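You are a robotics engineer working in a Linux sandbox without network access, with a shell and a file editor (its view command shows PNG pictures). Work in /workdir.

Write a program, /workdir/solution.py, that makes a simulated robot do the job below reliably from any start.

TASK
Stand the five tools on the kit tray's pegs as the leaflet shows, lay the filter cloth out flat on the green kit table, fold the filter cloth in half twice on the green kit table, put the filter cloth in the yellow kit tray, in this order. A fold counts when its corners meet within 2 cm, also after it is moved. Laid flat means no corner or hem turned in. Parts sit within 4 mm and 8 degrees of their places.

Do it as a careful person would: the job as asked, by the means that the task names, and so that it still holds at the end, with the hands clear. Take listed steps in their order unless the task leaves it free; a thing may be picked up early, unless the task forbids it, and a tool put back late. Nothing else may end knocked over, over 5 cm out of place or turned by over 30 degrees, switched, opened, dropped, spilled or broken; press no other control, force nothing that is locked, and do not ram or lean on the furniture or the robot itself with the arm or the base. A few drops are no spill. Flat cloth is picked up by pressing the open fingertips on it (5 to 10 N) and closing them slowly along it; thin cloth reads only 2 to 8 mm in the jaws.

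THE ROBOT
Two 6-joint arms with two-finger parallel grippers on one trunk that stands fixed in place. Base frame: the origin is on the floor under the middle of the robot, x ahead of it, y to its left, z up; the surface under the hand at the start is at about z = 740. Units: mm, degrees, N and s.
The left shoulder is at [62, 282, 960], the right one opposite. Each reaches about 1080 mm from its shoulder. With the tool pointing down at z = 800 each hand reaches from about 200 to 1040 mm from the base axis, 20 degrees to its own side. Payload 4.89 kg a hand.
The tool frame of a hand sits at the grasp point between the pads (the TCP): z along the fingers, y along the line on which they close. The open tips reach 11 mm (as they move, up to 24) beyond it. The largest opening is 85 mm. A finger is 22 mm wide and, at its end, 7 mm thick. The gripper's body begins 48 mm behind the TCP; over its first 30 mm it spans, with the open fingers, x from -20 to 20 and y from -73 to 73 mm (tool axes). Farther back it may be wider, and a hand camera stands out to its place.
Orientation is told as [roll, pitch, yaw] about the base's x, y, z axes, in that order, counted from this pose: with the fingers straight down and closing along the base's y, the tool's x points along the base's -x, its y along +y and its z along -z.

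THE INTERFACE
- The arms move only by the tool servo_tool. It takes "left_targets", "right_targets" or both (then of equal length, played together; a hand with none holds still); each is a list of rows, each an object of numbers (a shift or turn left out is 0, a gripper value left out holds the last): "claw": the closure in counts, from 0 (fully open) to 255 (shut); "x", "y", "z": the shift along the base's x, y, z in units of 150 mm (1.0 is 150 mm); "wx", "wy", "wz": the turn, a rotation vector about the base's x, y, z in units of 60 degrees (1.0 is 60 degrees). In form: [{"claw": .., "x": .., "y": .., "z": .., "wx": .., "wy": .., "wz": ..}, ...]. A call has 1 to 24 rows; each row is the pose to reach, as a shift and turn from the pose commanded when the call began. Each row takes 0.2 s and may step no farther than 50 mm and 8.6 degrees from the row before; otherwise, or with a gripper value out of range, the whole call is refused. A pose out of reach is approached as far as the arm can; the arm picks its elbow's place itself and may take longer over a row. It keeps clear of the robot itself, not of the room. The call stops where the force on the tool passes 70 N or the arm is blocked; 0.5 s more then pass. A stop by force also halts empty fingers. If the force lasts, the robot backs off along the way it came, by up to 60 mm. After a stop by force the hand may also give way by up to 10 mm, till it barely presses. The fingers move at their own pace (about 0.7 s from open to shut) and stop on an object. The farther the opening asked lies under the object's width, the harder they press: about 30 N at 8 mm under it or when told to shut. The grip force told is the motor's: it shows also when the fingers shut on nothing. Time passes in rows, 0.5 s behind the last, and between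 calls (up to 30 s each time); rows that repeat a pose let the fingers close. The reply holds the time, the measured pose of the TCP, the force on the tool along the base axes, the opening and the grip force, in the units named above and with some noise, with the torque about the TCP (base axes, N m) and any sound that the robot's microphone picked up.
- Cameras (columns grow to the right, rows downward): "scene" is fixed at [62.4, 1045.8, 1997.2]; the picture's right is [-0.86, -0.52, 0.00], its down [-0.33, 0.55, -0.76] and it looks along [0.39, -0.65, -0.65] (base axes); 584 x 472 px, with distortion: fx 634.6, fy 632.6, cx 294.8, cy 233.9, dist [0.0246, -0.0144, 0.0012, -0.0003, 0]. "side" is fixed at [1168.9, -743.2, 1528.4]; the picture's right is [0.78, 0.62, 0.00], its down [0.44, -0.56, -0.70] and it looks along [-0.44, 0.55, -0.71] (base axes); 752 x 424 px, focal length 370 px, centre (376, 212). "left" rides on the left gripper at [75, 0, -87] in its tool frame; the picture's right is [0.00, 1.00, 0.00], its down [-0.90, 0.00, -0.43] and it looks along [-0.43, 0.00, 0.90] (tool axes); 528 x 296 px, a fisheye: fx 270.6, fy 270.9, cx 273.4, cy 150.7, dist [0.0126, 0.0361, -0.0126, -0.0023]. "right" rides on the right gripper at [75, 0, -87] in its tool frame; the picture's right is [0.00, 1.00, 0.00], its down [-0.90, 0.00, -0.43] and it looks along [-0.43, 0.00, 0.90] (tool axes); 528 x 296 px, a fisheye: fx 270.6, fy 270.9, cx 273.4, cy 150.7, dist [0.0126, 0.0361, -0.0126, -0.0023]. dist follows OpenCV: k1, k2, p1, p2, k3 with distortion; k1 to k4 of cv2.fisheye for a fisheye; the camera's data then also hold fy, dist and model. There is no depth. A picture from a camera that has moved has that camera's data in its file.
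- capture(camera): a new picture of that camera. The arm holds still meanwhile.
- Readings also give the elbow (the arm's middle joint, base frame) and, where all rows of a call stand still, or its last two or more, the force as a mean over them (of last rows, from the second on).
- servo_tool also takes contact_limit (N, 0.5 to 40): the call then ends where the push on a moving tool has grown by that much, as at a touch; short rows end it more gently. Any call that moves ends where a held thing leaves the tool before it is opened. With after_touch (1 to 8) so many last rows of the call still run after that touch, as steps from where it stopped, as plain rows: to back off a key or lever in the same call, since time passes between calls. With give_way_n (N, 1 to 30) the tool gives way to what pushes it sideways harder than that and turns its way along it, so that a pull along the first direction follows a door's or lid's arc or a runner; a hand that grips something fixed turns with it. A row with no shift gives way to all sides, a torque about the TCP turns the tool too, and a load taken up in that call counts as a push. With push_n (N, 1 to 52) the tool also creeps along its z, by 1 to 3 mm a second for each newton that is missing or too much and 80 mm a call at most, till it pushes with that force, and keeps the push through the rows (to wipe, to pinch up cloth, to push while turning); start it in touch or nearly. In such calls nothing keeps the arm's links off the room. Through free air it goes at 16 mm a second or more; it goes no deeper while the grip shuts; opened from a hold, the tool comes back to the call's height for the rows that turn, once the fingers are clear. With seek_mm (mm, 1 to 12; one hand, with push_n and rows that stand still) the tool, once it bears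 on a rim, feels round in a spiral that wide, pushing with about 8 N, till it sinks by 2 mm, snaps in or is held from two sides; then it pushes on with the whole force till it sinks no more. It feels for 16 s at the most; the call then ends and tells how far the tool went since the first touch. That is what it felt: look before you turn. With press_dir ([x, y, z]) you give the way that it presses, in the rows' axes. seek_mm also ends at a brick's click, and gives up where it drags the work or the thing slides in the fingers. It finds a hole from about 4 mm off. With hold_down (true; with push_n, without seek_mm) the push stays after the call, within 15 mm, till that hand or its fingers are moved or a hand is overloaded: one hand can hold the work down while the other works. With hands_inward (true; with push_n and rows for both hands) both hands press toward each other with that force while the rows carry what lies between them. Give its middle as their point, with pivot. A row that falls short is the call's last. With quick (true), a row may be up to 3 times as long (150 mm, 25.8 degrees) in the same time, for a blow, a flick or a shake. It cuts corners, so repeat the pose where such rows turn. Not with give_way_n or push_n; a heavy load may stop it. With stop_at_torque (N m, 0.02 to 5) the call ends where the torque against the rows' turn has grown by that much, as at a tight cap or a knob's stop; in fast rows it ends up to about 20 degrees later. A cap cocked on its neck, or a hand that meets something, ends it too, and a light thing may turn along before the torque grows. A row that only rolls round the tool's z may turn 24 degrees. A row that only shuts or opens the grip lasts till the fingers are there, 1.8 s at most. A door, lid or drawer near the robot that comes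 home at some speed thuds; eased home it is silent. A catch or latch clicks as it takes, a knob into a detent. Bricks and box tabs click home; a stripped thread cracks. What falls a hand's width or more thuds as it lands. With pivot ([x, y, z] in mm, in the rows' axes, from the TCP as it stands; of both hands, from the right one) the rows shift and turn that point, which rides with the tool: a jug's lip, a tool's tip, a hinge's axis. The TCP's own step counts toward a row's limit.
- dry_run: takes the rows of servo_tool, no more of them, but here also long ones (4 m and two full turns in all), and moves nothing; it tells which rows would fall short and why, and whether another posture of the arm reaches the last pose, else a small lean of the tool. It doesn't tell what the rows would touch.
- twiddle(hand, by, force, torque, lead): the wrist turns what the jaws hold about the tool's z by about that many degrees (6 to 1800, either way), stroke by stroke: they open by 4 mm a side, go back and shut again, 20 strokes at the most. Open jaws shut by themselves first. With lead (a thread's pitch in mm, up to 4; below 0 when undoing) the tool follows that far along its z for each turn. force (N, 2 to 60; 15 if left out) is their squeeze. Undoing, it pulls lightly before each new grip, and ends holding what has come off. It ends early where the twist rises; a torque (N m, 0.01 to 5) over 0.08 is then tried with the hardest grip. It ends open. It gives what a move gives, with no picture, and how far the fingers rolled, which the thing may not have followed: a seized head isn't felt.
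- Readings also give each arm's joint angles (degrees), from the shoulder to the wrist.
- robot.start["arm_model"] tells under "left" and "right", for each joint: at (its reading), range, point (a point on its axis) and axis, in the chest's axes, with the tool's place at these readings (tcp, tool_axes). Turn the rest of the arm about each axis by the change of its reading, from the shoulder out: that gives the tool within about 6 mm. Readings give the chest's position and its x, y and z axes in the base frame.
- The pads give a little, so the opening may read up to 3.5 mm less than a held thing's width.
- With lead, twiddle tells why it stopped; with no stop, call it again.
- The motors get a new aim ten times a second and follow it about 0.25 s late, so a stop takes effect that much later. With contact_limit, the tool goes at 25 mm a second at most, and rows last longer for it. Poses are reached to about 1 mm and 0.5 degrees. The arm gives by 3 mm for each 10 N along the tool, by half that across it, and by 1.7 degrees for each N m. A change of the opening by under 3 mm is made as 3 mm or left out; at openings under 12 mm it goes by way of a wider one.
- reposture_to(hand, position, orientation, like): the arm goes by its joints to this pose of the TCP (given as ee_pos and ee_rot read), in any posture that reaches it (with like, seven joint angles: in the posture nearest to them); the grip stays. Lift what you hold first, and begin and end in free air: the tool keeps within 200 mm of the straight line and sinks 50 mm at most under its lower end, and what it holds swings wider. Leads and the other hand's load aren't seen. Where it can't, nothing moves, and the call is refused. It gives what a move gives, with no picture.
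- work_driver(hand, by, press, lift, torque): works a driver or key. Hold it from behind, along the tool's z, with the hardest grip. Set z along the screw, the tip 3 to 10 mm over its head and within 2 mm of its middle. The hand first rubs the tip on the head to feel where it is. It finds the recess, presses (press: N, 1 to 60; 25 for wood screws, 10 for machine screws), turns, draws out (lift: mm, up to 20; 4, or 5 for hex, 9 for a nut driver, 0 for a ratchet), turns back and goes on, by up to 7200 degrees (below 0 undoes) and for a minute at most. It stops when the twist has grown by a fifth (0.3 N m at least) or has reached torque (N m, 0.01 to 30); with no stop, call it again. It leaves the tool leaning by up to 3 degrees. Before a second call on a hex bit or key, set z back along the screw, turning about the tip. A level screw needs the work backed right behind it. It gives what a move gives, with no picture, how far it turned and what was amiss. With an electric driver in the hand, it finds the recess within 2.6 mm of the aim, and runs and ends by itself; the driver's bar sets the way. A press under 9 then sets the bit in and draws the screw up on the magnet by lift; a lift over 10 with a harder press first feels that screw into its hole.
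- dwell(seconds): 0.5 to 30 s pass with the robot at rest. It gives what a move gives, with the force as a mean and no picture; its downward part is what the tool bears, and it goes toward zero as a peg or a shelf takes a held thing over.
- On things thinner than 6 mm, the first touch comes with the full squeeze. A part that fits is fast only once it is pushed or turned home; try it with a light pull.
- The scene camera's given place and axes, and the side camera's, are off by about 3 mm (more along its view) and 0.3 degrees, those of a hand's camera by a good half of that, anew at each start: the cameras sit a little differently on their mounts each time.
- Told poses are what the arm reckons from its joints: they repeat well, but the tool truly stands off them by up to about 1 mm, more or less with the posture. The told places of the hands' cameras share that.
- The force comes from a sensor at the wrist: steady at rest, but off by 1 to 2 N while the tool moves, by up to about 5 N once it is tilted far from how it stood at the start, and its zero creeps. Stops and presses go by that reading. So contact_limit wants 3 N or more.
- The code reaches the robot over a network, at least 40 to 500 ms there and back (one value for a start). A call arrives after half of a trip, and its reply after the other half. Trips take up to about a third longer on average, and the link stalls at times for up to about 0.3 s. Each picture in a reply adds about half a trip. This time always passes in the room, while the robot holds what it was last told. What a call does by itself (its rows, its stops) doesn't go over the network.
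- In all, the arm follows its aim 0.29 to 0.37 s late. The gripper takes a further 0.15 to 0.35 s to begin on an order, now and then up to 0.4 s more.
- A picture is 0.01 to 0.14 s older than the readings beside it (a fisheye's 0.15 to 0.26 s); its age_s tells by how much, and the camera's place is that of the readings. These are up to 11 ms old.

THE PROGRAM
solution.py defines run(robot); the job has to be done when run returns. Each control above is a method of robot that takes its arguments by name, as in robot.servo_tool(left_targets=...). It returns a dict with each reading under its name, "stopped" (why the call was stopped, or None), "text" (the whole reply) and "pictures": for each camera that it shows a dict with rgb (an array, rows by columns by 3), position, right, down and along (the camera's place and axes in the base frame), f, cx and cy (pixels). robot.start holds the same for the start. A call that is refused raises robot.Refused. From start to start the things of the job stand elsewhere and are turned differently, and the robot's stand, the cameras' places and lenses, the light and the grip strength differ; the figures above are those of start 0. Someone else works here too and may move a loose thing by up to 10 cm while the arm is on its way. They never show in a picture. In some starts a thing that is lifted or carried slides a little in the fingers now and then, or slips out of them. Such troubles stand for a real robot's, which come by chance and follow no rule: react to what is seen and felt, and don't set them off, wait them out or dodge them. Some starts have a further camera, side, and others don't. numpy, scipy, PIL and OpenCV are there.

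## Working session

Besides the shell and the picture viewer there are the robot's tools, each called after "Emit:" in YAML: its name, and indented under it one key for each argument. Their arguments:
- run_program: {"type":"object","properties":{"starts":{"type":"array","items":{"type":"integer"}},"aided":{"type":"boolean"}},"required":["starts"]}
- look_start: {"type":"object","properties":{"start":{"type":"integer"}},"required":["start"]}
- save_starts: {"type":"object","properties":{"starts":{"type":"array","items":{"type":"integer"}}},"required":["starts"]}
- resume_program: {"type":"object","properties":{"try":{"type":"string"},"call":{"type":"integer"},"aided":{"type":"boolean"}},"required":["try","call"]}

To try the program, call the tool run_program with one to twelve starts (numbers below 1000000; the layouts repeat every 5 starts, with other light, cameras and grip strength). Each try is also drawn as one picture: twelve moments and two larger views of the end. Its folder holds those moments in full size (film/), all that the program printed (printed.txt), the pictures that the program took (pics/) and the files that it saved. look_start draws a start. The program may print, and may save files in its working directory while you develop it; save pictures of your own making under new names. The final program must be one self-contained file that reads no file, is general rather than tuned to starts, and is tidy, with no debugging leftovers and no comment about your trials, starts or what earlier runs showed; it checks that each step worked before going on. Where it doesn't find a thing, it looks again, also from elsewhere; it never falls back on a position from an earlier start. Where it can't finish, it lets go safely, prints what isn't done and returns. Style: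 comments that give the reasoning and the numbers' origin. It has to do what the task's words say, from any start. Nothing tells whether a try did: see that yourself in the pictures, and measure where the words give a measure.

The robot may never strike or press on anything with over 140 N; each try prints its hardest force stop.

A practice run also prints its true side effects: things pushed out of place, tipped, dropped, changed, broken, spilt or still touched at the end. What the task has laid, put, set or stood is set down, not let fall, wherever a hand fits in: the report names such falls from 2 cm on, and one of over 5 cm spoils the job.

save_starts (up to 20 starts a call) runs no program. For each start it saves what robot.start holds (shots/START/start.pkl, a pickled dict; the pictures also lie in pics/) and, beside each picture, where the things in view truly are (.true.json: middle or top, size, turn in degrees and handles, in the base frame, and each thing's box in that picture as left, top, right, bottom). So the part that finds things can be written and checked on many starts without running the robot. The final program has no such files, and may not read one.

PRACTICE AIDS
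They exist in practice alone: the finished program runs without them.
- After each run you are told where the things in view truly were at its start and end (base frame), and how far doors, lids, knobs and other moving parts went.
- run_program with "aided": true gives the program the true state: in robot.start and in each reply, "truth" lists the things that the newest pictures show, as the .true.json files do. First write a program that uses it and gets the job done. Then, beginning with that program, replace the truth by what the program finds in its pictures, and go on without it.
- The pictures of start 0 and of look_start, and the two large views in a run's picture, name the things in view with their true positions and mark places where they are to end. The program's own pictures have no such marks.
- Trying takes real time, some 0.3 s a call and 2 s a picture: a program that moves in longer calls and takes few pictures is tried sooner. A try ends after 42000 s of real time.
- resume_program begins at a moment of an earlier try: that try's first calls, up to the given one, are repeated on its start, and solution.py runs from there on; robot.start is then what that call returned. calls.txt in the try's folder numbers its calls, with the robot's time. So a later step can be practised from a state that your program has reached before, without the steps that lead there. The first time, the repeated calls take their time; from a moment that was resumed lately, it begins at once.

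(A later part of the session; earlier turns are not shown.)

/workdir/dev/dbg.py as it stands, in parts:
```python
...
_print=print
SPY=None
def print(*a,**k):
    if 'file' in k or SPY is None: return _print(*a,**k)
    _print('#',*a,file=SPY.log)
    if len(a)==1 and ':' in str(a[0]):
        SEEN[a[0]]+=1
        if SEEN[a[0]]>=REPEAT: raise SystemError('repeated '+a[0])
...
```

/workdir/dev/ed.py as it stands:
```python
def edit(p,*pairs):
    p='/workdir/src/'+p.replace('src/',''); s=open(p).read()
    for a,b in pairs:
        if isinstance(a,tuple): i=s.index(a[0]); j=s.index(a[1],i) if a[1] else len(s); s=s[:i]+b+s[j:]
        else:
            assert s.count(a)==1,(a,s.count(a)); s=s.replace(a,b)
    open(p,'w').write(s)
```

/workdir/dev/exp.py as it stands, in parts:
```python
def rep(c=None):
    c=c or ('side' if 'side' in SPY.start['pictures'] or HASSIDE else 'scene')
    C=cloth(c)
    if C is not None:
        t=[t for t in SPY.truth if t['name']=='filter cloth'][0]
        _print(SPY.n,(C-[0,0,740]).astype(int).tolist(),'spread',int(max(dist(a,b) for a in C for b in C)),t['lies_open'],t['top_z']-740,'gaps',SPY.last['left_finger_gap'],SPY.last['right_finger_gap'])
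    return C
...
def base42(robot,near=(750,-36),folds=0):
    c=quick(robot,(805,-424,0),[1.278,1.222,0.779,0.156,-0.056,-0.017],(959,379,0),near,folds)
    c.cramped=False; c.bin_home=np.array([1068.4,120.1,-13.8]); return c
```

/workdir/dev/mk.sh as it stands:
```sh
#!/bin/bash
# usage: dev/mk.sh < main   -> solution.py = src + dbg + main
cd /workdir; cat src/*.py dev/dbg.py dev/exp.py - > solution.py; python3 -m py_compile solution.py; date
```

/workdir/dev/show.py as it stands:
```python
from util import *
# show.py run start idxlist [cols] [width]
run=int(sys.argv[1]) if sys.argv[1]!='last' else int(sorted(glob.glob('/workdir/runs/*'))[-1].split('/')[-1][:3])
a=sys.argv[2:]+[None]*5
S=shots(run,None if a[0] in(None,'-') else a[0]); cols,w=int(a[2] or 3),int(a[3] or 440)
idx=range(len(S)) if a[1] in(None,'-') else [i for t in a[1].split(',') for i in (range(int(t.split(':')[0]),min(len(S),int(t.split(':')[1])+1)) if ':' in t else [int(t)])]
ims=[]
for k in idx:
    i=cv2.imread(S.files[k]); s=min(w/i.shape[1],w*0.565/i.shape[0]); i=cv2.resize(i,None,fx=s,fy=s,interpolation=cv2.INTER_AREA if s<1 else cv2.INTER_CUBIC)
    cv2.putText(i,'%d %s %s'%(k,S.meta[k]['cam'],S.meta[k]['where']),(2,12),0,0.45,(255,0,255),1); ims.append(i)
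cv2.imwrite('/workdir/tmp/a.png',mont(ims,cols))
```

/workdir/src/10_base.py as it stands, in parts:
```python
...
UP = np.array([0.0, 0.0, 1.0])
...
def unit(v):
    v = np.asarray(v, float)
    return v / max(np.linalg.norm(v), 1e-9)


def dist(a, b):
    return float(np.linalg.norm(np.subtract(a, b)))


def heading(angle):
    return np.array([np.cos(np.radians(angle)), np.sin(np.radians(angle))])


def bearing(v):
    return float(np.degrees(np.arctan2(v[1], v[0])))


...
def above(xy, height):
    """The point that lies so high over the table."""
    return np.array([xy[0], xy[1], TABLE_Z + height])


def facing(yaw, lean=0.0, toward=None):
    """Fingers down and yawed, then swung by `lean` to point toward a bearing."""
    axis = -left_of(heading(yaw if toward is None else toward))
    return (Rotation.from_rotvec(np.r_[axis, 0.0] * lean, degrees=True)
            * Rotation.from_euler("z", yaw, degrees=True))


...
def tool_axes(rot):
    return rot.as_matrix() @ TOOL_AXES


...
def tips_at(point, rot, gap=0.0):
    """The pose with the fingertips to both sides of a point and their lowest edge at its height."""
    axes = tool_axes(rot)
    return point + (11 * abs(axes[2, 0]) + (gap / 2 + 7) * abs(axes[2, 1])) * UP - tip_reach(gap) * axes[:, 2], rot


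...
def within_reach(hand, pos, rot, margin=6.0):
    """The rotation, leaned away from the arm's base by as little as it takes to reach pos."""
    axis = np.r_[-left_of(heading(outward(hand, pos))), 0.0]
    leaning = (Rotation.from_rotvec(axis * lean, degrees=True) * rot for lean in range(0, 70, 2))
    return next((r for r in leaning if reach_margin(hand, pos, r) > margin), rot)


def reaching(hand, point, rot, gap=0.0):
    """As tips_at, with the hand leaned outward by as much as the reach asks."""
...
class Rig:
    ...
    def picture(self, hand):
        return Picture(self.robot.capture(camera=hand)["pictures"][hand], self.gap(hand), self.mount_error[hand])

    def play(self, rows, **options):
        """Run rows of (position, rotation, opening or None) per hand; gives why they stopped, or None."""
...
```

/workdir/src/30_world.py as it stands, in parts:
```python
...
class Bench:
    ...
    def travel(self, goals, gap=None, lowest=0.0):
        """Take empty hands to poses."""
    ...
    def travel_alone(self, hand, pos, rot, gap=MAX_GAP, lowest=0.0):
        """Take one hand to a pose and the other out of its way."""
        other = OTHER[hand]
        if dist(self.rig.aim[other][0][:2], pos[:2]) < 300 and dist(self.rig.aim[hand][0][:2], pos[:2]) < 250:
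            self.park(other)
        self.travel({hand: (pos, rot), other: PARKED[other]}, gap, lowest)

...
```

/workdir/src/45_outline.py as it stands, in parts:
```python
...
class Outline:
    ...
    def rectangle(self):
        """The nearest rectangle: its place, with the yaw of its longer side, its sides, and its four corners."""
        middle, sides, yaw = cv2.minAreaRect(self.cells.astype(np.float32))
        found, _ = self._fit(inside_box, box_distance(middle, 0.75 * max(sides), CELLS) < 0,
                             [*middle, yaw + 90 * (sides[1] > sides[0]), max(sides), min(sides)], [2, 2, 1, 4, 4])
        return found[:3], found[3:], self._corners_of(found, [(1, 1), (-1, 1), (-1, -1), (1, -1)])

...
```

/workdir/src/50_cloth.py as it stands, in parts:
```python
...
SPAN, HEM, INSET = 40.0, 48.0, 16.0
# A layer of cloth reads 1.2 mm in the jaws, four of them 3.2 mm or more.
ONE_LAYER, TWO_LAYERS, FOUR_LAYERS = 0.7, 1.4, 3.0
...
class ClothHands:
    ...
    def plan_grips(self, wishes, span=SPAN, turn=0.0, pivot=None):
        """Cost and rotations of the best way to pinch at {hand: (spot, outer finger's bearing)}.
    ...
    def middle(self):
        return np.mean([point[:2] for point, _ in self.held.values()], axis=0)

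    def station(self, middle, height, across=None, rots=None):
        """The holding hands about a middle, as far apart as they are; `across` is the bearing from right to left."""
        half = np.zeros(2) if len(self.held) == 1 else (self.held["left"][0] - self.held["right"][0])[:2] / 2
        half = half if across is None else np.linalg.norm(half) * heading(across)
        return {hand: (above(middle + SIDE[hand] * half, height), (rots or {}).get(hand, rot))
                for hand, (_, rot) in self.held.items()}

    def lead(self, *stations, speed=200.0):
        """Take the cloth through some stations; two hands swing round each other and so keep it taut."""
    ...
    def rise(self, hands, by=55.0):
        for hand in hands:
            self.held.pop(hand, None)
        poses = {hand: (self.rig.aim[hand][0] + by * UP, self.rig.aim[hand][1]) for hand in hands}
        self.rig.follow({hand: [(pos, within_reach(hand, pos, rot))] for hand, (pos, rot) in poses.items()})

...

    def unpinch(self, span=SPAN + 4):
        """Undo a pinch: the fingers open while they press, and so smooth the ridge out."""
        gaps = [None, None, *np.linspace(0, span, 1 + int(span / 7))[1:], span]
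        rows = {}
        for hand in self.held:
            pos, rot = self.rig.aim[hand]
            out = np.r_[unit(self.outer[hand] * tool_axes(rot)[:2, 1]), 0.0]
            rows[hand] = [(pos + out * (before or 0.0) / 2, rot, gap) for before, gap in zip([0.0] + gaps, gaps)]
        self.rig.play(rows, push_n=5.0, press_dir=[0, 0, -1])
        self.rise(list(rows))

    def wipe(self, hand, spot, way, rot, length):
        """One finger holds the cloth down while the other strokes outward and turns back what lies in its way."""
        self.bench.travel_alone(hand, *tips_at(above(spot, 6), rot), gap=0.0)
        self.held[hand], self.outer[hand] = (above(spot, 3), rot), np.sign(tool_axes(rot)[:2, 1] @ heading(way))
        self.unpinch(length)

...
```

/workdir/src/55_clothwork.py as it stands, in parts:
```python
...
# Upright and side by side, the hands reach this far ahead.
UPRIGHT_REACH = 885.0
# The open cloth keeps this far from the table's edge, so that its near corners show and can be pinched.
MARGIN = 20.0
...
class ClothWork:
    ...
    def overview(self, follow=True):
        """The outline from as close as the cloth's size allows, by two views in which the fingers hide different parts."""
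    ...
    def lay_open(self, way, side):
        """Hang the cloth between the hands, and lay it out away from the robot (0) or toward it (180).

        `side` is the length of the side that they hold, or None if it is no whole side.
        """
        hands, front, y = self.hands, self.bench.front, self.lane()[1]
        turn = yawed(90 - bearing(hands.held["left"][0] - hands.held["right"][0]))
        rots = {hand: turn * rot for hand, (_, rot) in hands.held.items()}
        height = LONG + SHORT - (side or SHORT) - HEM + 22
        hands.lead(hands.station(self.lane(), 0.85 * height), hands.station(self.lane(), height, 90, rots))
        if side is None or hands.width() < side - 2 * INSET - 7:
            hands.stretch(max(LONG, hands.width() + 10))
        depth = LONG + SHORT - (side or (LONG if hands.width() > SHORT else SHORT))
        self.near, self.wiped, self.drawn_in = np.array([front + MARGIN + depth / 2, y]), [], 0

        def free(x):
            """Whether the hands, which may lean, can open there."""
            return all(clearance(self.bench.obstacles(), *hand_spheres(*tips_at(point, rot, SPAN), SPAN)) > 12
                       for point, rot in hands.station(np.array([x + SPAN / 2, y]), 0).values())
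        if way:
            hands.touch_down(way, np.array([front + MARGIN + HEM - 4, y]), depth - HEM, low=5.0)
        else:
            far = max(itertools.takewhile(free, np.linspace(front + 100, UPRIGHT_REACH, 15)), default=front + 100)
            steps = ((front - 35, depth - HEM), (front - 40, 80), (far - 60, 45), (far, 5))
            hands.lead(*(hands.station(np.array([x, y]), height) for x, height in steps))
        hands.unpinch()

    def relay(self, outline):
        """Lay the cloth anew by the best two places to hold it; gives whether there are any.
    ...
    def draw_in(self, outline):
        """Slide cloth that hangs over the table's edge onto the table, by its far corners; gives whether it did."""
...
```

```bash
cd /workdir; cut -c1-210 runs/043_start9/log.txt; python3 dev/show.py 43 9 4,5,6,7,9,10,12,13,15,16,18,19 2 640
```

```text
1 t392/5 overview R [743.1,-131.1,281.0] [0,14,-30] F[0,0,0] g0.0/26
2 PIC 0 right overview [[873,108,1],[667,108,2],[706,-207,11],[836,-167,4]] 0.64 30.0
3 t394/12 overview R [743.5,58.0,281.2] [1,4,30] F[-1,0,0] g0.0/25
4 PIC 1 right overview [[873,108,1],[667,108,2],[706,-207,11],[836,-167,4]] 0.64 30.0
# plans (1150, [875, 106], [834, -197], 1, 0, None) (1491, [637, 112], [874, 106], 1, 0, None) (1581, [874, 106], [637, 112], -1, 180, None) (1669, [875, 106], [833, -197], 0, 0, None)
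5 t401/28 take_corners<relay L [856.2,92.0,73.0] [0,-4,-96] F[-1,0,-1] g85.1/0 R [818.4,-181.0,74.7] [0,32,-98] F[1,0,0] g84.7/0
6 PIC 2 right take_corners<relay [[873,108,1],[667,108,2],[706,-207,11],[836,-167,4]] 0.64 30.0
# right corner [ 834.2 -197.3] -53 129 -> [ 832.  -195.1] -53 78
7 PIC 3 left take_corners<relay [[873,108,1],[667,108,2],[706,-207,11],[836,-167,4]] 0.64 30.0
# left corner [875.2 106.1] 38 70 -> [873.7 110.8] 43 50
8 t404/42 pinch<take_corners L [844.4,99.3,30.4] [0,-4,-96] F[0,0,0] g40.3/0 R [804.8,-188.5,31.7] [0,32,-98] F[0,0,0] g39.9/0
9 t408/67 pinch<take_corners L [825.6,101.4,26.2] [0,-4,-96] F[0,0,5] g2.3/21 R [785.9,-185.9,27.5] [0,32,-98] F[2,0,7] g3.4/33
10 PIC 4 left snap<lay [[836,114,0],[672,110,2],[711,-205,12],[797,-173,1]] 0.55 32.0
11 PIC 5 right snap<lay [[836,114,0],[672,110,2],[711,-205,12],[797,-173,1]] 0.55 32.0
12 t410/98 lead<lay L [702.0,113.5,319.7] [0,-4,-88] F[0,0,0] g2.3/21 R [702.6,-176.3,321.9] [0,32,-91] F[1,-1,-1] g3.4/32
13 PIC 6 left snap<lay [[705,124,281],[670,109,54],[671,-87,62],[708,-161,289]] 0.13 317.0
14 PIC 7 right snap<lay [[705,124,281],[711,115,54],[651,-85,66],[708,-161,289]] 0.13 318.0
15 PIC 8 scene cloth<rep [[705,124,281],[729,113,55],[642,-93,66],[708,-161,289]] 0.13 317.0
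16 t414/140 lead<lay L [785.3,112.0,70.3] [0,-4,-88] F[-1,0,-1] g2.3/21 R [784.8,-176.7,71.8] [0,32,-90] F[1,0,0] g3.4/33
17 PIC 9 left snap<lay [[788,123,31],[596,115,-44],[590,-96,-40],[790,-161,38]] 0.59 66.0
18 PIC 10 right snap<lay [[788,122,31],[593,116,-44],[590,-96,-40],[790,-161,38]] 0.59 67.0
19 PIC 11 scene cloth<rep [[788,122,31],[595,115,-44],[586,-96,-39],[790,-161,38]] 0.59 66.0
20 t416/162 lead<lay L [844.9,112.3,29.2] [0,-4,-88] F[0,-1,0] g2.3/21 R [844.7,-176.5,30.9] [0,32,-90] F[1,0,0] g3.4/33
21 PIC 12 left snap<lay [[858,123,1],[602,114,10],[599,-107,3],[853,-161,1]] 0.75 26.0
22 PIC 13 right snap<lay [[858,123,1],[602,114,10],[600,-107,3],[853,-161,1]] 0.75 26.0
23 PIC 14 scene cloth<rep [[858,123,1],[602,114,10],[600,-107,3],[853,-161,1]] 0.75 26.0
24 t419/202 unpinch<lay L [867.1,113.1,23.7] [0,-4,-88] F[-1,0,4] g43.7/0 R [866.2,-177.1,25.8] [0,32,-90] F[0,0,4] g44.5/1
25 t420/209 rise<unpinch L [866.9,113.4,77.3] [0,-4,-88] F[-1,0,0] g43.7/0 R [866.4,-176.7,78.9] [0,32,-90] F[0,0,-1] g44.1/0
26 PIC 15 left snap<lay [[892,121,1],[605,113,10],[603,-107,3],[877,-160,1]] 0.8 27.0
27 PIC 16 right snap<lay [[892,121,1],[605,113,10],[603,-107,3],[877,-160,1]] 0.8 27.0
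28 PIC 17 scene cloth<rep [[892,121,1],[605,113,10],[603,-107,3],[877,-160,1]] 0.8 27.0
29 t424/223 park<overview L [579.8,459.9,248.2] [0,0,0] F[0,0,0] g43.7/0
30 t426/230 overview L [580.2,459.8,250.3] [0,0,0] F[-1,0,0] g0.0/27 R [748.6,-128.9,279.4] [0,14,-30] F[0,0,-1] g0.0/27
31 PIC 18 right overview [[892,121,1],[605,113,10],[603,-107,3],[877,-160,1]] 0.8 27.0
32 t428/239 overview R [748.0,61.2,279.3] [1,4,30] F[0,0,-1] g0.0/27
33 PIC 19 right overview [[892,121,1],[605,113,10],[603,-107,3],[877,-160,1]] 0.8 27.0
```

View /workdir/tmp/a.png

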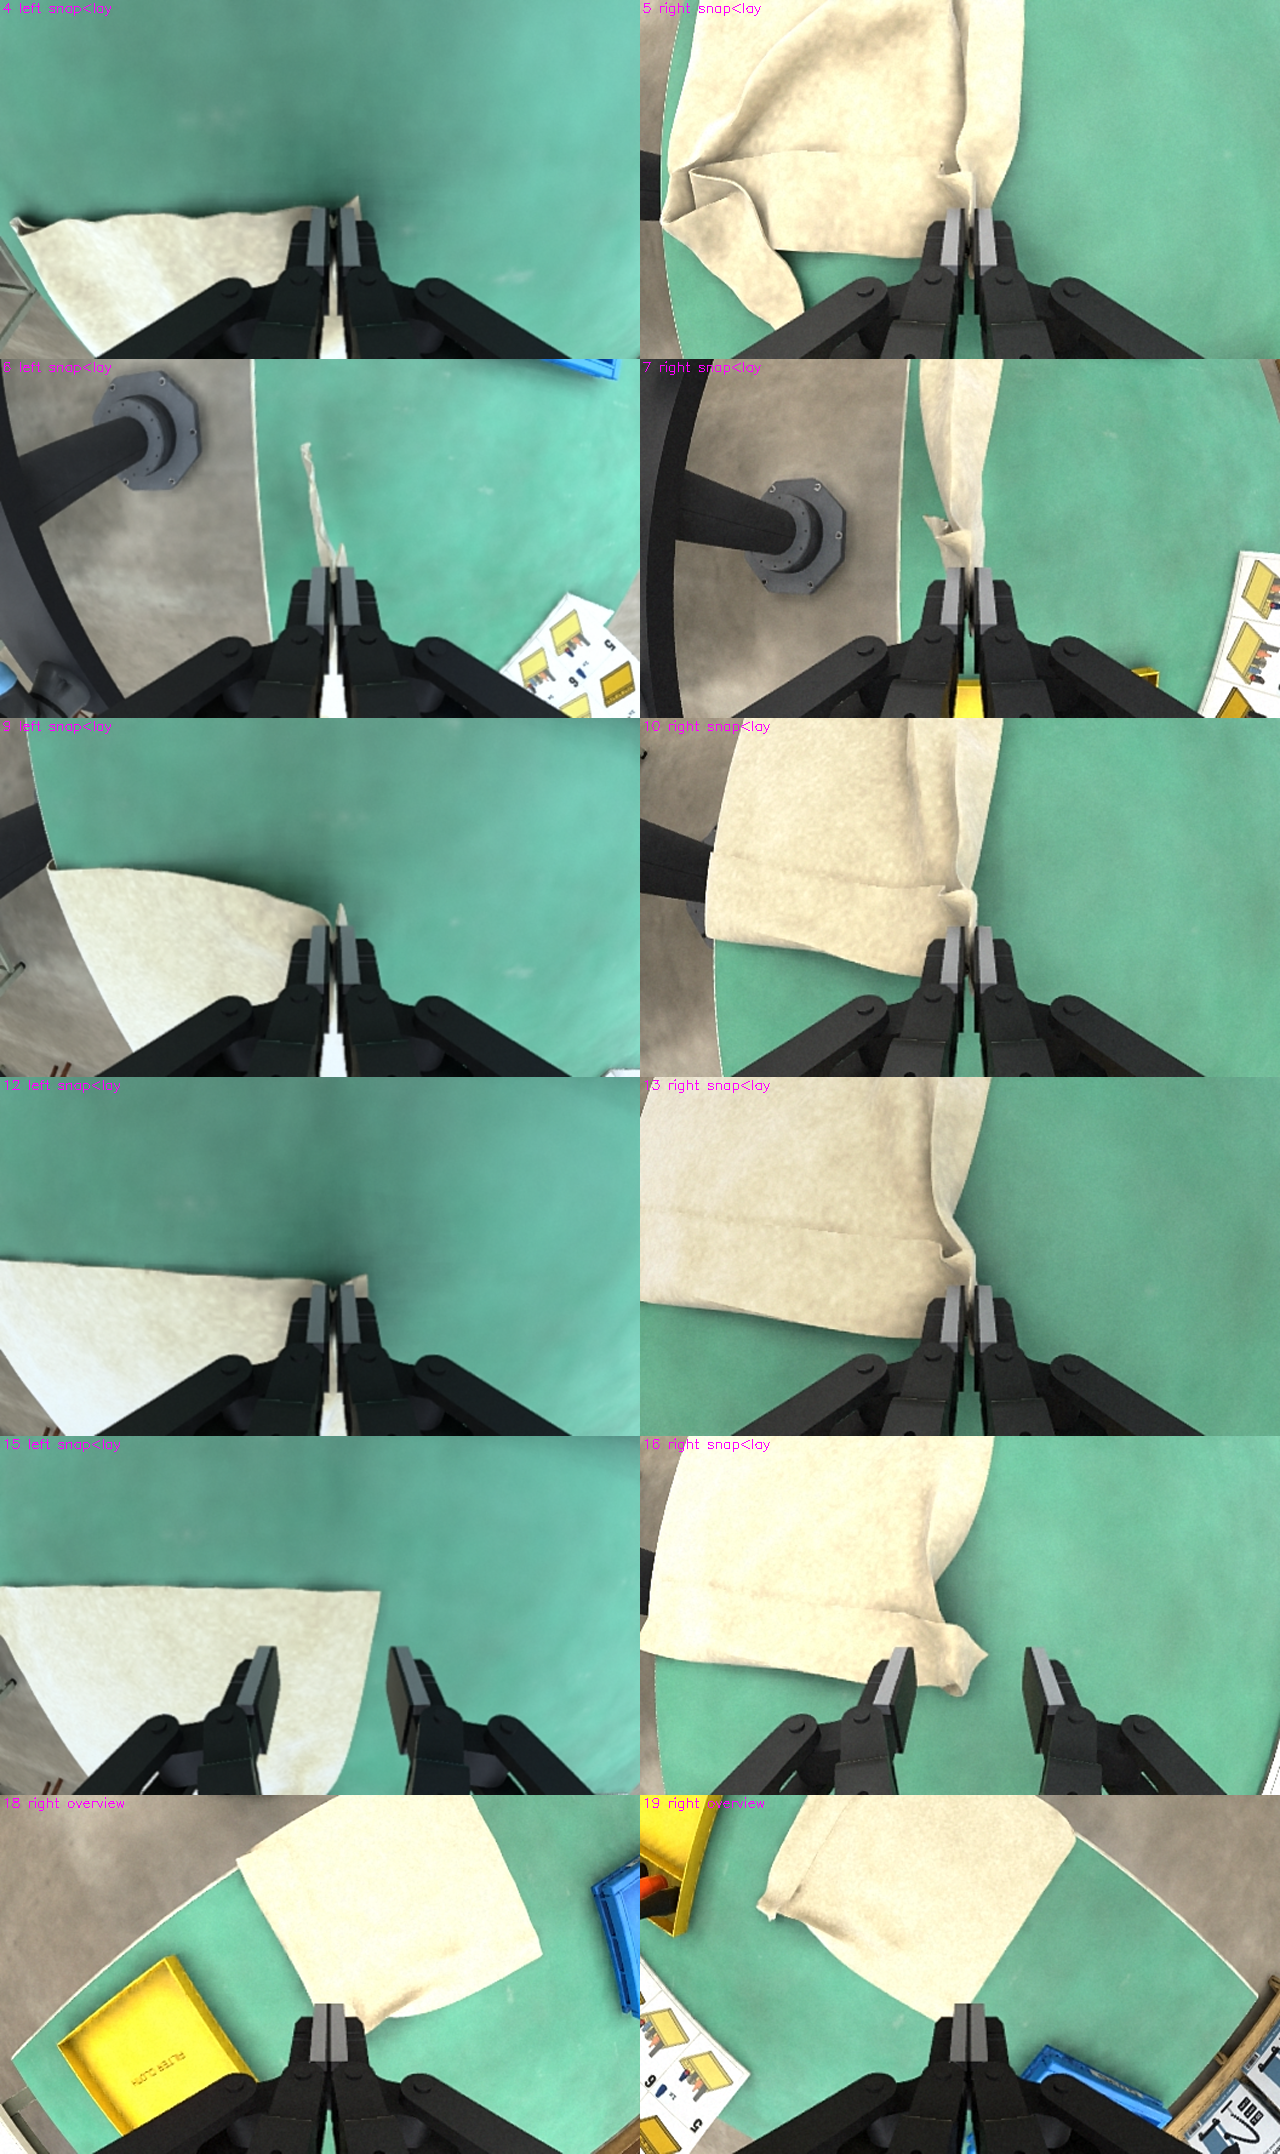

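```bash
cd /workdir/dev; python3 - <<'E'
from ed import edit
edit('50_cloth.py',
(('    def unpinch(self','    def wipe(self'),'''    def unpinch(self, span=SPAN + 4, draw=(0.0, 0.0)):
        """Undo a pinch: the fingers open while they press, which smooths the ridge out, and may then draw the cloth on."""
        gaps = [None, None, *np.linspace(0, span, 1 + int(span / 7))[1:], span]
        rows = {}
        for hand in self.held:
            pos, rot = self.rig.aim[hand]
            out = np.r_[unit(self.outer[hand] * tool_axes(rot)[:2, 1]), 0.0]
            rows[hand] = [(pos + out * (before or 0.0) / 2, rot, gap) for before, gap in zip([0.0] + gaps, gaps)]
            rows[hand] += [(pos + out * span / 2 + share * np.r_[draw, 0.0], rot, span) for share in (0.3, 0.7, 1.0) if any(draw)]
        self.rig.play(rows, push_n=5.0, press_dir=[0, 0, -1])
        self.rise(list(rows))

    def settle(self, way):
        """End a laying toward a bearing.

        The pinched hem hangs straight down.  A short way back sweeps it outward, and then the slack is drawn out.
        """
        self.lead(self.station(self.middle() - SWEEP * heading(way), 5), speed=80)
        self.unpinch(draw=(SWEEP + 6) * heading(way))

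'''),
('''# A layer of cloth reads''','''# From this height, at which a pinched hem is still clear of the table, the hands go down and back as far.
SWEEP = 34.0
# A layer of cloth reads'''))
edit('55_clothwork.py',
('''np.array([front + MARGIN + HEM - 4, y]), depth - HEM, low=5.0)''','''np.array([front + MARGIN + HEM + 6, y]), depth - HEM, low=SWEEP)'''),
('''(far - 60, 45), (far, 5))''','''(far, SWEEP))'''),
('''        hands.unpinch()

    def relay''','''        hands.settle(way)

    def relay'''),
('UPRIGHT_REACH = 885.0','UPRIGHT_REACH = 875.0'),
('np.array([x + SPAN / 2, y]), 0)','np.array([x + SPAN / 2 + 6, y]), 0)'))
E
cd ..; cat >> dev/exp.py <<'E'
def closeup(c,p,yaws=(0,90,-90),hand=None,h=35):
    p=np.array(p[:2],float); hand=hand or ('left' if p[1]>-40 else 'right')
    for yaw in yaws:
        pos=above(p+35*heading(yaw),h+15); c.bench.travel_alone(hand,pos,within_reach(hand,pos,facing(yaw))); c.rig.picture(hand)
E
dev/mk.sh <<'E'
LIMIT=900
def run(robot):
    c=base42(robot); h=c.hands; rig=c.rig; c.tried=[180]
    c.relay(c.overview()); o=c.overview()
    if c.draw_in(o): o=c.overview()
    C=rep(); closeup(c,C[1])
    tip=min(o.rectangle()[2],key=lambda t:dist(t.point,C[1][:2])); print(tip)
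    length=64; spot=tip.point-(length+4)*heading(tip.way)
    cost,rots=h.plan_grips({'left':(spot,tip.way)},length); h.wipe('left',spot,tip.way,rots['left'],length)
    C=rep(); closeup(c,C[1],(0,-90))
E
```

```text
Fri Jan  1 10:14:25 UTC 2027
```

Emit:
resume_program:
  try: "042_start9"
  call: 198
  aided: true

```text
start 9: the program ran to its end; ended at 461 s after 35 calls; force stops 0; side effects: wk bin was pushed out of place; picture: runs/044_start9/film.png
truly, at the start (base frame, mm): crevice tool middle [817.0, 353.0, 807.0], turned -112.0 degrees; blower cone middle [734.0, 161.0, 792.0], turned -83.0 degrees; dusting brush middle [802.0, 238.0, 778.0], turned -73.0 degrees; stepped adaptor middle [644.0, 212.0, 781.0], turned -99.0 degrees; upholstery tool middle [746.0, 78.0, 777.0], turned -112.0 degrees; filter cloth middle [935.0, 259.0, 762.0], its own corners [[880.0, 209.0, 741.0], [946.0, 144.0, 741.0], [991.0, 259.0, 791.0], [870.0, 377.0, 748.0]], 20% lying open; green kit table top [965.0, -100.0, 740.0], turned -90.0 degrees; yellow kit tray top [762.0, -425.0, 744.0], turned -90.0 degrees; kit tray middle [805.0, -425.0, 755.0], turned -90.0 degrees
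truly, at the end (base frame, mm): crevice tool middle [919.0, -325.0, 811.0], turned -90.0 degrees; blower cone middle [918.0, -368.0, 796.0], turned -48.0 degrees; dusting brush middle [919.0, -422.0, 782.0], turned -40.0 degrees; stepped adaptor middle [918.0, -477.0, 785.0], turned 28.0 degrees; upholstery tool middle [918.0, -522.0, 781.0], turned -89.0 degrees; filter cloth middle [782.0, 22.0, 742.0], its own corners [[969.0, 138.0, 741.0], [700.0, 216.0, 749.0], [615.0, -26.0, 743.0], [891.0, -114.0, 744.0]], 87% lying open; green kit table top [965.0, -100.0, 740.0], turned -90.0 degrees; yellow kit tray top [763.0, -424.0, 744.0], turned -90.0 degrees; cloth bin middle [959.0, 377.0, 762.0], turned -90.0 degrees; kit tray middle [806.0, -424.0, 755.0], turned -90.0 degrees
21 [[965, 119, 1], [712, 188, 10], [629, -54, 3], [905, -135, 5]] spread 377 0.85 20.0 gaps 44.1 0.0
31 [[969, 138, 1], [700, 216, 9], [615, -26, 3], [891, -114, 4]] spread 390 0.87 11.0 gaps 63.5 85.1
```

```bash
cd /workdir; cut -c1-190 runs/044_start9/log.txt | tail -42
```

```text
1 t392/5 overview L [580.4,459.8,250.5] [0,0,0] F[0,0,0] g0.0/20 R [743.5,-131.0,280.9] [0,14,-30] F[0,0,0] g0.0/26
2 PIC 0 right overview [[873,108,1],[667,108,2],[706,-207,11],[836,-167,4]] 0.64 30.0
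3 t394/12 overview R [743.3,58.5,280.1] [1,4,30] F[-1,0,0] g0.0/25
4 PIC 1 right overview [[873,108,1],[667,108,2],[706,-207,11],[836,-167,4]] 0.64 30.0
# plans (1151, [872, 107], [833, -197], 1, 0, None) (1500, [635, 113], [873, 107], 1, 0, None) (1590, [873, 107], [635, 113], -1, 180, None) (1669, [873, 106], [833, -196], 0, 0, None)
5 t401/28 take_corners<relay L [855.0,91.9,72.5] [0,-8,-92] F[-1,1,0] g85.1/0 R [817.1,-182.4,75.5] [0,28,-99] F[1,0,0] g85.1/0
6 PIC 2 right take_corners<relay [[873,108,1],[667,108,2],[706,-207,11],[836,-167,4]] 0.64 30.0
# right corner [ 833.1 -197.2] -54 127 -> [ 830.9 -197.2] -54 91
7 PIC 3 left take_corners<relay [[873,108,1],[667,108,2],[706,-207,11],[836,-167,4]] 0.64 30.0
# left corner [873.  107.4] 42 66 -> [874.2 110.9] 42 61
8 t403/40 pinch<take_corners L [846.1,99.8,31.4] [0,-8,-92] F[-1,0,-1] g39.5/0 R [803.5,-187.6,32.4] [0,28,-99] F[1,0,0] g39.9/0
9 t406/74 pinch<take_corners L [827.2,100.2,26.7] [0,-8,-92] F[0,0,7] g2.3/33 R [785.7,-185.0,28.1] [1,28,-99] F[2,0,7] g4.9/7
10 t409/105 lead<lay_open L [702.6,113.5,347.6] [0,-8,-84] F[0,0,0] g2.3/32 R [702.1,-173.7,347.2] [0,28,-91] F[0,-1,-1] g4.6/6
11 t411/121 stretch<lay_open L [702.1,123.1,347.1] [0,-8,-84] F[0,-1,-1] g2.3/33 R [702.8,-183.7,347.2] [0,28,-91] F[0,0,-1] g1.9/24 stopped in row 5 (right hand): TOUCH
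12 t415/168 lead<lay_open L [874.6,120.6,59.0] [0,-8,-84] F[-1,0,0] g2.3/32 R [874.4,-181.2,60.4] [0,28,-91] F[0,0,0] g1.9/32
13 t416/180 lead<settle L [840.8,120.8,30.6] [0,-8,-84] F[-1,0,1] g2.3/33 R [841.1,-180.9,33.1] [0,28,-91] F[1,0,3] g1.9/33
14 t420/215 unpinch<settle L [902.9,123.0,24.6] [0,-8,-84] F[-1,0,4] g44.8/0 R [902.2,-181.8,24.4] [0,28,-91] F[-3,-1,5] g44.8/1
15 t421/224 rise<unpinch L [902.8,123.1,76.7] [0,-8,-84] F[0,0,-1] g44.1/0 R [902.5,-181.5,76.2] [0,28,-91] F[0,0,-1] g44.1/0
16 t424/232 park<overview L [579.6,459.7,250.8] [0,0,0] F[-1,0,-1] g44.1/0
17 t427/238 overview R [748.5,-121.5,280.1] [0,14,-30] F[0,0,0] g0.0/27
18 PIC 4 right overview [[965,119,1],[712,188,10],[629,-54,3],[905,-135,5]] 0.85 20.0
19 t429/247 overview R [748.8,68.5,279.9] [1,2,30] F[0,0,0] g0.0/27
20 PIC 5 right overview [[965,119,1],[712,188,10],[629,-54,3],[905,-135,5]] 0.85 20.0
21 PIC 6 scene cloth<rep [[965,119,1],[712,188,10],[629,-54,3],[905,-135,5]] 0.85 20.0
22 t434/262 closeup L [746.4,188.0,50.9] [0,0,0] F[0,-1,0] g85.1/0 R [599.7,-520.0,250.9] [0,0,0] F[0,0,0] g85.1/0
23 PIC 7 left closeup [[965,119,1],[712,188,10],[629,-54,3],[905,-135,5]] 0.85 20.0
24 t438/274 closeup L [712.3,222.7,51.6] [0,0,90] F[0,0,0] g85.1/0
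25 PIC 8 left closeup [[965,119,1],[712,188,10],[629,-54,3],[905,-135,5]] 0.85 20.0
26 t444/288 closeup L [711.8,152.1,49.7] [0,0,-90] F[-1,0,0] g85.1/0
27 PIC 9 left closeup [[965,119,1],[712,188,10],[629,-54,3],[905,-135,5]] 0.85 20.0
# Tip(point=array([700. , 199.3]), way=np.float64(119.11988067626953), flaw=np.float64(559.807691733344))
28 t447/300 wipe L [732.9,139.2,30.0] [0,0,-151] F[0,0,0] g0.0/26
29 t451/325 unpinch<wipe L [718.1,167.3,19.1] [0,0,-151] F[1,-1,6] g63.8/1
30 t452/329 rise<unpinch L [716.8,168.2,71.5] [0,0,-151] F[0,0,0] g63.5/0
31 PIC 10 scene cloth<rep [[969,138,1],[700,216,9],[615,-26,3],[891,-114,4]] 0.87 11.0
32 t457/340 closeup L [735.1,215.0,50.3] [0,0,0] F[-1,0,0] g85.1/0
33 PIC 11 left closeup [[969,138,1],[700,216,9],[615,-26,3],[891,-114,4]] 0.87 11.0
34 t461/348 closeup L [700.0,180.6,50.0] [0,0,-90] F[-1,0,0] g85.1/0
35 PIC 12 left closeup [[969,138,1],[700,216,9],[615,-26,3],[891,-114,4]] 0.87 11.0
```

```bash
cd /workdir; python3 dev/show.py 44 9 4,5,7,8,9,11 2 780
```

```text
(no output)
```

View /workdir/tmp/a.png

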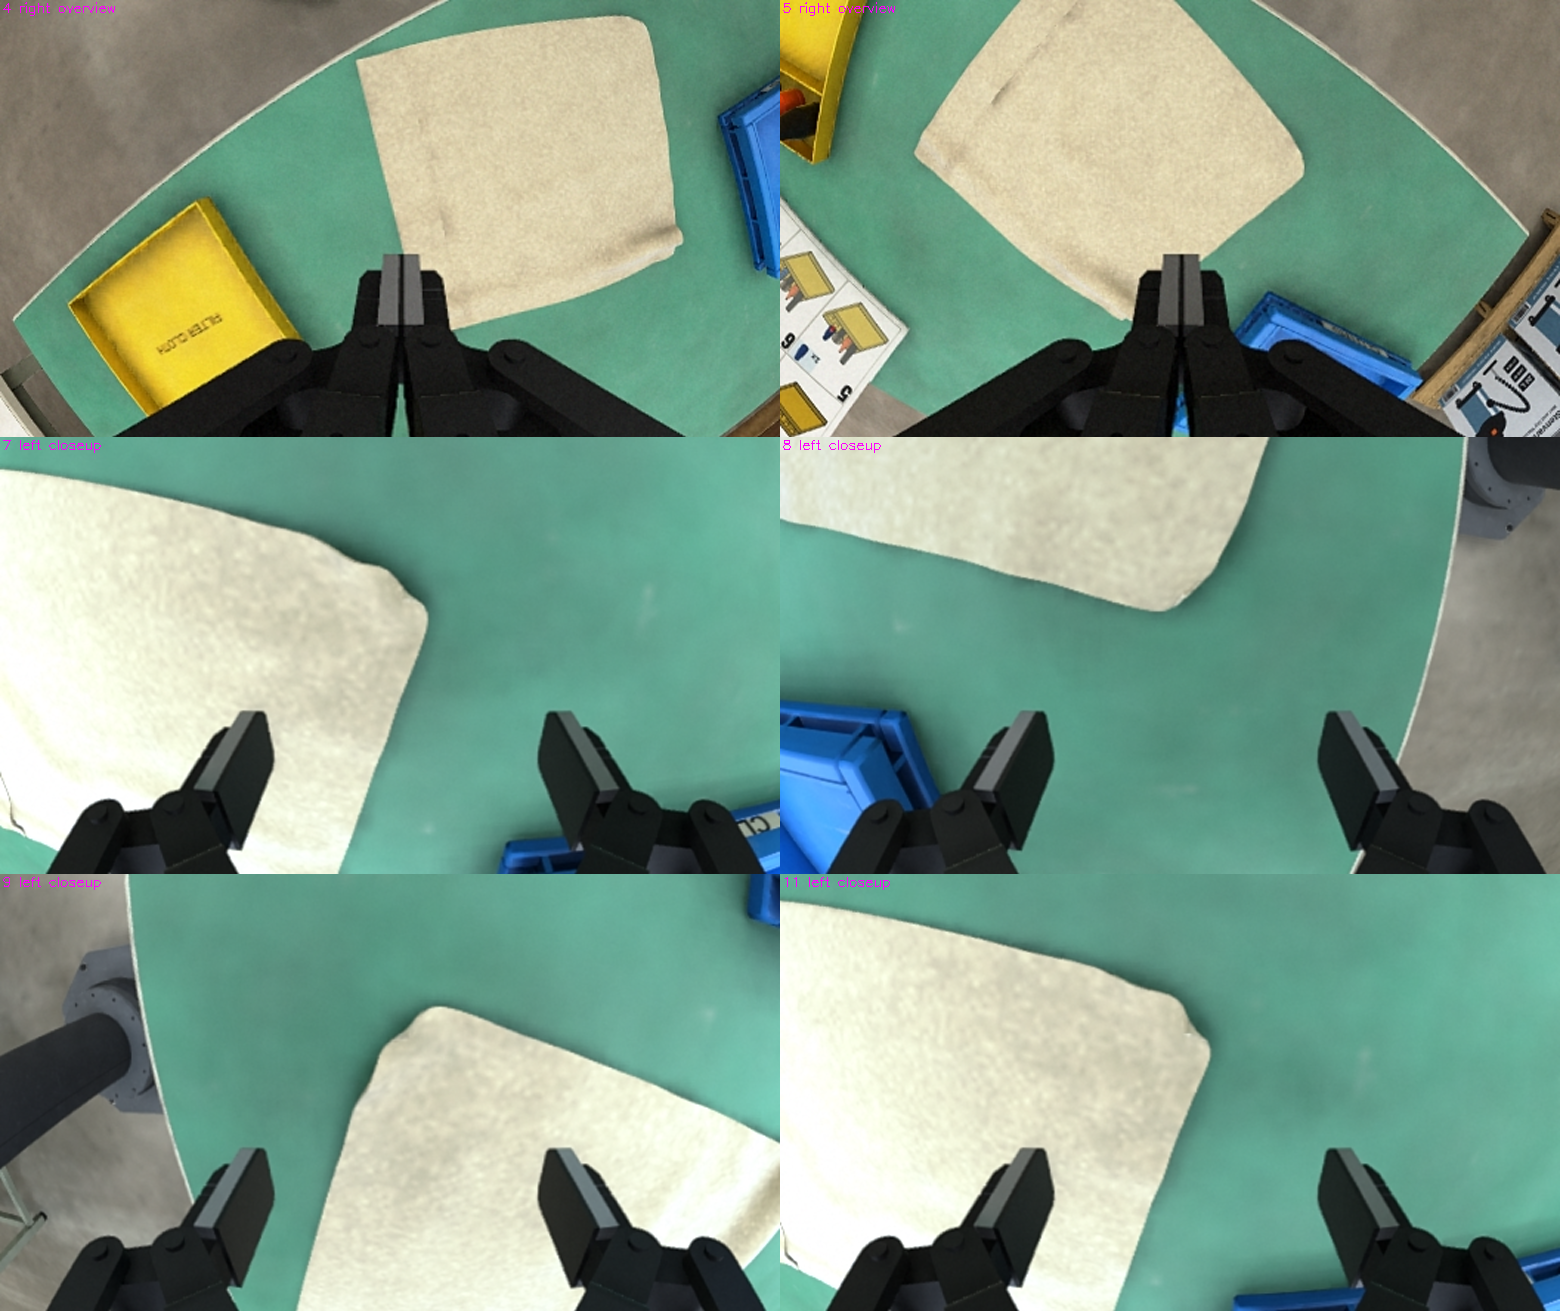

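```bash
cd /workdir; dev/mk.sh <<'E'
LIMIT=900
def run(robot):
    c=base42(robot,(790,20)); h=c.hands; rig=c.rig; b=c.bench
    def look(tag):
        C=rep(); closeup(c,C[1],(-60,),'left'); p=[t for t in SPY.truth if t['name']=='filter cloth'][0]
        _print(tag,C[1],'diag',dist(C[1],C[3]),'sides',dist(C[1],C[0]),dist(C[1],C[2])); return C[1][:2]
    way=119; out=heading(way); rot=facing(way-90)
    def rub(at,moves,push):
        pose=tips_at(above(at,14),rot); b.travel({'left':pose},0.0)
        rig.play({'left':[(pose[0]+np.r_[m*out,0],rot,None) for m in [0,0,0,0]+list(moves)]},push_n=push,press_dir=[0,0,-1]); h.rise(['left'])
    k=rep()[1][:2]
    rub(k,[0,0],25); k=look('press 25')
    rub(k,np.linspace(0,-30,6),15); k=look('drag in')
    pose=reaching('right',above(k-190*out,8),facing(20,20,90)); b.travel_alone('right',*pose,gap=0.0)
    rig.play({'right':[(*pose,None)]*4},push_n=30,press_dir=[0,0,-1],hold_down=True)
    rub(k-55*out,np.linspace(0,110,12),10)
    rig.play({'right':[(rig.pos('right')+r*UP,pose[1],None) for r in (30,60)]}); k=look('stroke out')
E
```

```text
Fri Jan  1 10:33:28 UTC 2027
```

Emit:
resume_program:
  try: "044_start9"
  call: 21
  aided: true

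```text
start 9: the program crashed; ended at 65 s after 16 calls; force stops 0; side effects: w kit bench is still touched; wk bin is still touched; picture: runs/045_start9/film.png
truly, at the start (base frame, mm): crevice tool middle [817.0, 353.0, 807.0], turned -112.0 degrees; blower cone middle [734.0, 161.0, 792.0], turned -83.0 degrees; dusting brush middle [802.0, 238.0, 778.0], turned -73.0 degrees; stepped adaptor middle [644.0, 212.0, 781.0], turned -99.0 degrees; upholstery tool middle [746.0, 78.0, 777.0], turned -112.0 degrees; filter cloth middle [935.0, 259.0, 762.0], its own corners [[880.0, 209.0, 741.0], [946.0, 144.0, 741.0], [991.0, 259.0, 791.0], [870.0, 377.0, 748.0]], 20% lying open; green kit table top [965.0, -100.0, 740.0], turned -90.0 degrees; yellow kit tray top [762.0, -425.0, 744.0], turned -90.0 degrees; kit tray middle [805.0, -425.0, 755.0], turned -90.0 degrees
truly, at the end (base frame, mm): crevice tool middle [781.0, -71.0, 807.0], turned -90.0 degrees; blower cone middle [734.0, 161.0, 792.0], turned -83.0 degrees; dusting brush middle [802.0, 238.0, 778.0], turned -73.0 degrees; stepped adaptor middle [644.0, 212.0, 781.0], turned -99.0 degrees; upholstery tool middle [746.0, 78.0, 777.0], turned -112.0 degrees; filter cloth middle [935.0, 259.0, 762.0], its own corners [[880.0, 209.0, 741.0], [945.0, 141.0, 742.0], [991.0, 257.0, 787.0], [870.0, 377.0, 748.0]], 20% lying open; green kit table top [965.0, -100.0, 740.0], turned -90.0 degrees; yellow kit tray top [762.0, -425.0, 744.0], turned -90.0 degrees; cloth bin middle [1073.0, 119.0, 762.0], turned -103.0 degrees; tool kit leaflet middle [1173.0, -359.0, 873.0], turned -108.0 degrees; kit tray middle [805.0, -425.0, 755.0], turned -90.0 degrees
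1 [[880, 209, 1], [946, 144, 1], [991, 259, 51], [870, 377, 8]] spread 245 0.2 72.0 gaps 23.9 85.1
5 [[880, 209, 1], [945, 143, 1], [991, 259, 51], [870, 377, 8]] spread 245 0.2 72.0 gaps 0.0 85.1
press 25 [945. 143. 741.] diag 245.82514110643768 sides 92.63368717696602 134.43213901444847
11 [[880, 209, 1], [945, 141, 2], [990, 259, 50], [870, 377, 8]] spread 247 0.2 72.0 gaps 0.0 85.1
drag in [945. 141. 742.] diag 247.70345173210646 sides 94.0744386111339 135.10366390294527
Traceback (most recent call last):
  File "solution.py", line 2220, in run
    rub(k-55*out,np.linspace(0,110,12),10)
    ~~~^^^^^^^^^^^^^^^^^^^^^^^^^^^^^^^^^^^
  File "solution.py", line 2213, in rub
    pose=tips_at(above(at,14),rot); b.travel({'left':pose},0.0)
                                    ~~~~~~~~^^^^^^^^^^^^^^^^^^^
  File "solution.py", line 691, in travel
    raise Trouble(stopped)
<run_path>.Trouble: the left hand fell short
```

```bash
cd /workdir; head -3 runs/044_start9/calls.txt; tail -2 runs/044_start9/calls.txt; cut -c1-150 runs/045_start9/log.txt | tail -42
```

```text
1 2.7 s servo_tool
2 2.8 s capture
3 3.0 s capture
232 460.6 s servo_tool
233 460.7 s capture
1 PIC 0 scene cloth<rep [[880,209,1],[946,144,1],[991,259,51],[870,377,8]] 0.2 72.0
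2 t40/13 rub L [944.7,144.5,38.0] [0,0,29] F[0,0,0] g0.0/27
3 t41/21 rub L [944.0,144.0,34.8] [0,0,29] F[-1,0,0] g0.0/26 left hand out of reach, approached as far as the arm can: row 1 (row 1: joint 3 at its en
4 t42/29 rise<rub L [945.5,144.0,89.9] [-3,-3,29] F[0,0,0] g0.0/27
5 PIC 1 scene cloth<rep [[880,209,1],[945,143,1],[991,259,51],[870,377,8]] 0.2 72.0
6 t46/40 closeup<look L [963.8,113.0,50.9] [7,-7,-61] F[0,0,0] g85.1/0 R [599.6,-519.6,250.2] [0,0,0] F[0,0,0] g85.1/0
7 PIC 2 left closeup<look [[880,209,1],[945,143,1],[991,259,51],[870,377,8]] 0.2 72.0
8 t50/59 rub L [943.3,143.2,36.8] [0,0,29] F[0,0,0] g0.0/26
9 t50/70 rub L [942.9,143.9,35.2] [0,0,29] F[-1,1,0] g0.0/26 left hand out of reach, approached as far as the arm can: row 1 (row 1: joint 3 at its en
10 t52/80 rise<rub L [943.6,143.4,89.7] [-3,-2,29] F[0,1,-1] g0.0/27
11 PIC 3 scene cloth<rep [[880,209,1],[945,141,2],[990,259,50],[870,377,8]] 0.2 72.0
12 t55/92 closeup<look L [963.7,109.8,49.9] [7,-7,-60] F[0,0,0] g84.7/0
13 PIC 4 left closeup<look [[880,209,1],[945,141,2],[990,259,50],[870,377,8]] 0.2 72.0
14 t60/110  L [581.0,459.3,249.6] [0,0,0] F[0,0,0] g0.0/25 R [1026.6,-37.8,34.1] [21,-39,18] F[1,0,0] g0.0/26
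15 t61/115  R [1027.3,-38.0,25.3] [21,-39,18] F[-9,-3,22] g0.0/26
16 t65/128 rub L [969.3,92.9,70.0] [-8,-7,29] F[-3,2,7] g0.0/25 left hand out of reach, approached as far as the arm can: row 14 (row 14: joint 3 at i
```

```bash
cd /workdir; sed -n 216,221p runs/044_start9/calls.txt
```

```text
216 426.8 s capture
217 429.1 s servo_tool
218 429.2 s capture
219 429.4 s capture
220 434.0 s servo_tool
221 434.0 s capture
```

Emit:
resume_program:
  try: "044_start9"
  call: 219
  aided: true

```text
start 9: the program crashed; ended at 470 s after 22 calls; force stops 1, the hardest at 95 N; side effects: wk bin was pushed out of place; wk cloth is still touched; picture: runs/046_start9/film.png
truly, at the start (base frame, mm): crevice tool middle [817.0, 353.0, 807.0], turned -112.0 degrees; blower cone middle [734.0, 161.0, 792.0], turned -83.0 degrees; dusting brush middle [802.0, 238.0, 778.0], turned -73.0 degrees; stepped adaptor middle [644.0, 212.0, 781.0], turned -99.0 degrees; upholstery tool middle [746.0, 78.0, 777.0], turned -112.0 degrees; filter cloth middle [935.0, 259.0, 762.0], its own corners [[880.0, 209.0, 741.0], [946.0, 144.0, 741.0], [991.0, 259.0, 791.0], [870.0, 377.0, 748.0]], 20% lying open; green kit table top [965.0, -100.0, 740.0], turned -90.0 degrees; yellow kit tray top [762.0, -425.0, 744.0], turned -90.0 degrees; kit tray middle [805.0, -425.0, 755.0], turned -90.0 degrees
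truly, at the end (base frame, mm): crevice tool middle [919.0, -325.0, 811.0], turned -90.0 degrees; blower cone middle [918.0, -368.0, 796.0], turned -48.0 degrees; dusting brush middle [919.0, -422.0, 782.0], turned -40.0 degrees; stepped adaptor middle [918.0, -477.0, 785.0], turned 28.0 degrees; upholstery tool middle [918.0, -522.0, 781.0], turned -89.0 degrees; filter cloth middle [742.0, 43.0, 765.0], its own corners [[821.0, 158.0, 741.0], [684.0, 230.0, 767.0], [627.0, 61.0, 743.0], [865.0, -78.0, 748.0]], 51% lying open; green kit table top [965.0, -100.0, 740.0], turned -90.0 degrees; yellow kit tray top [763.0, -424.0, 744.0], turned -90.0 degrees; cloth bin middle [959.0, 377.0, 762.0], turned -90.0 degrees; kit tray middle [806.0, -424.0, 755.0], turned -90.0 degrees
1 [[965, 119, 1], [712, 188, 10], [629, -54, 3], [905, -135, 5]] spread 377 0.85 20.0 gaps 44.1 0.0
5 [[965, 119, 1], [713, 188, 8], [629, -54, 3], [905, -135, 5]] spread 377 0.85 20.0 gaps 0.0 0.0
press 25 [713. 188. 748.] diag 375.7685457831722 sides 261.36947029062134 256.21280217818935
12 [[966, 119, 1], [715, 185, 8], [629, -54, 3], [905, -135, 5]] spread 378 0.85 20.0 gaps 0.0 0.0
drag in [715. 185. 748.] diag 372.16797282947385 sides 259.62665502602 254.0511759468946
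21 [[882, 202, 1], [680, 259, 25], [632, 60, 3], [882, -63, 5]] spread 380 0.64 57.0 gaps 0.0 0.0
Traceback (most recent call last):
  File "solution.py", line 2221, in run
    rig.play({'right':[(rig.pos('right')+r*UP,pose[1],None) for r in (30,60)]}); k=look('stroke out')
                                                                                   ~~~~^^^^^^^^^^^^^^
  File "solution.py", line 2209, in look
    C=rep(); closeup(c,C[1],(-60,),'left'); p=[t for t in SPY.truth if t['name']=='filter cloth'][0]
             ~~~~~~~^^^^^^^^^^^^^^^^^^^^^^
  File "solution.py", line 2204, in closeup
    pos=above(p+35*heading(yaw),h+15); c.bench.travel_alone(hand,pos,within_reach(hand,pos,facing(yaw))); c.rig.picture(hand)
                                       ~~~~~~~~~~~~~~~~~~~~^^^^^^^^^^^^^^^^^^^^^^^^^^^^^^^^^^^^^^^^^^^^^
  File "solution.py", line 700, in travel_alone
    self.park(other)
    ~~~~~~~~~^^^^^^^
  File "solution.py", line 694, in park
    self.travel({hand: PARKED[hand]})
    ~~~~~~~~~~~^^^^^^^^^^^^^^^^^^^^^^
  File "solution.py", line 691, in travel
    raise Trouble(stopped)
<run_path>.Trouble: stopped in row 5 (left hand): the force on the tool passed its limit at 95 N (the readings are from after the stop); the commanded pose is now the measured one
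```

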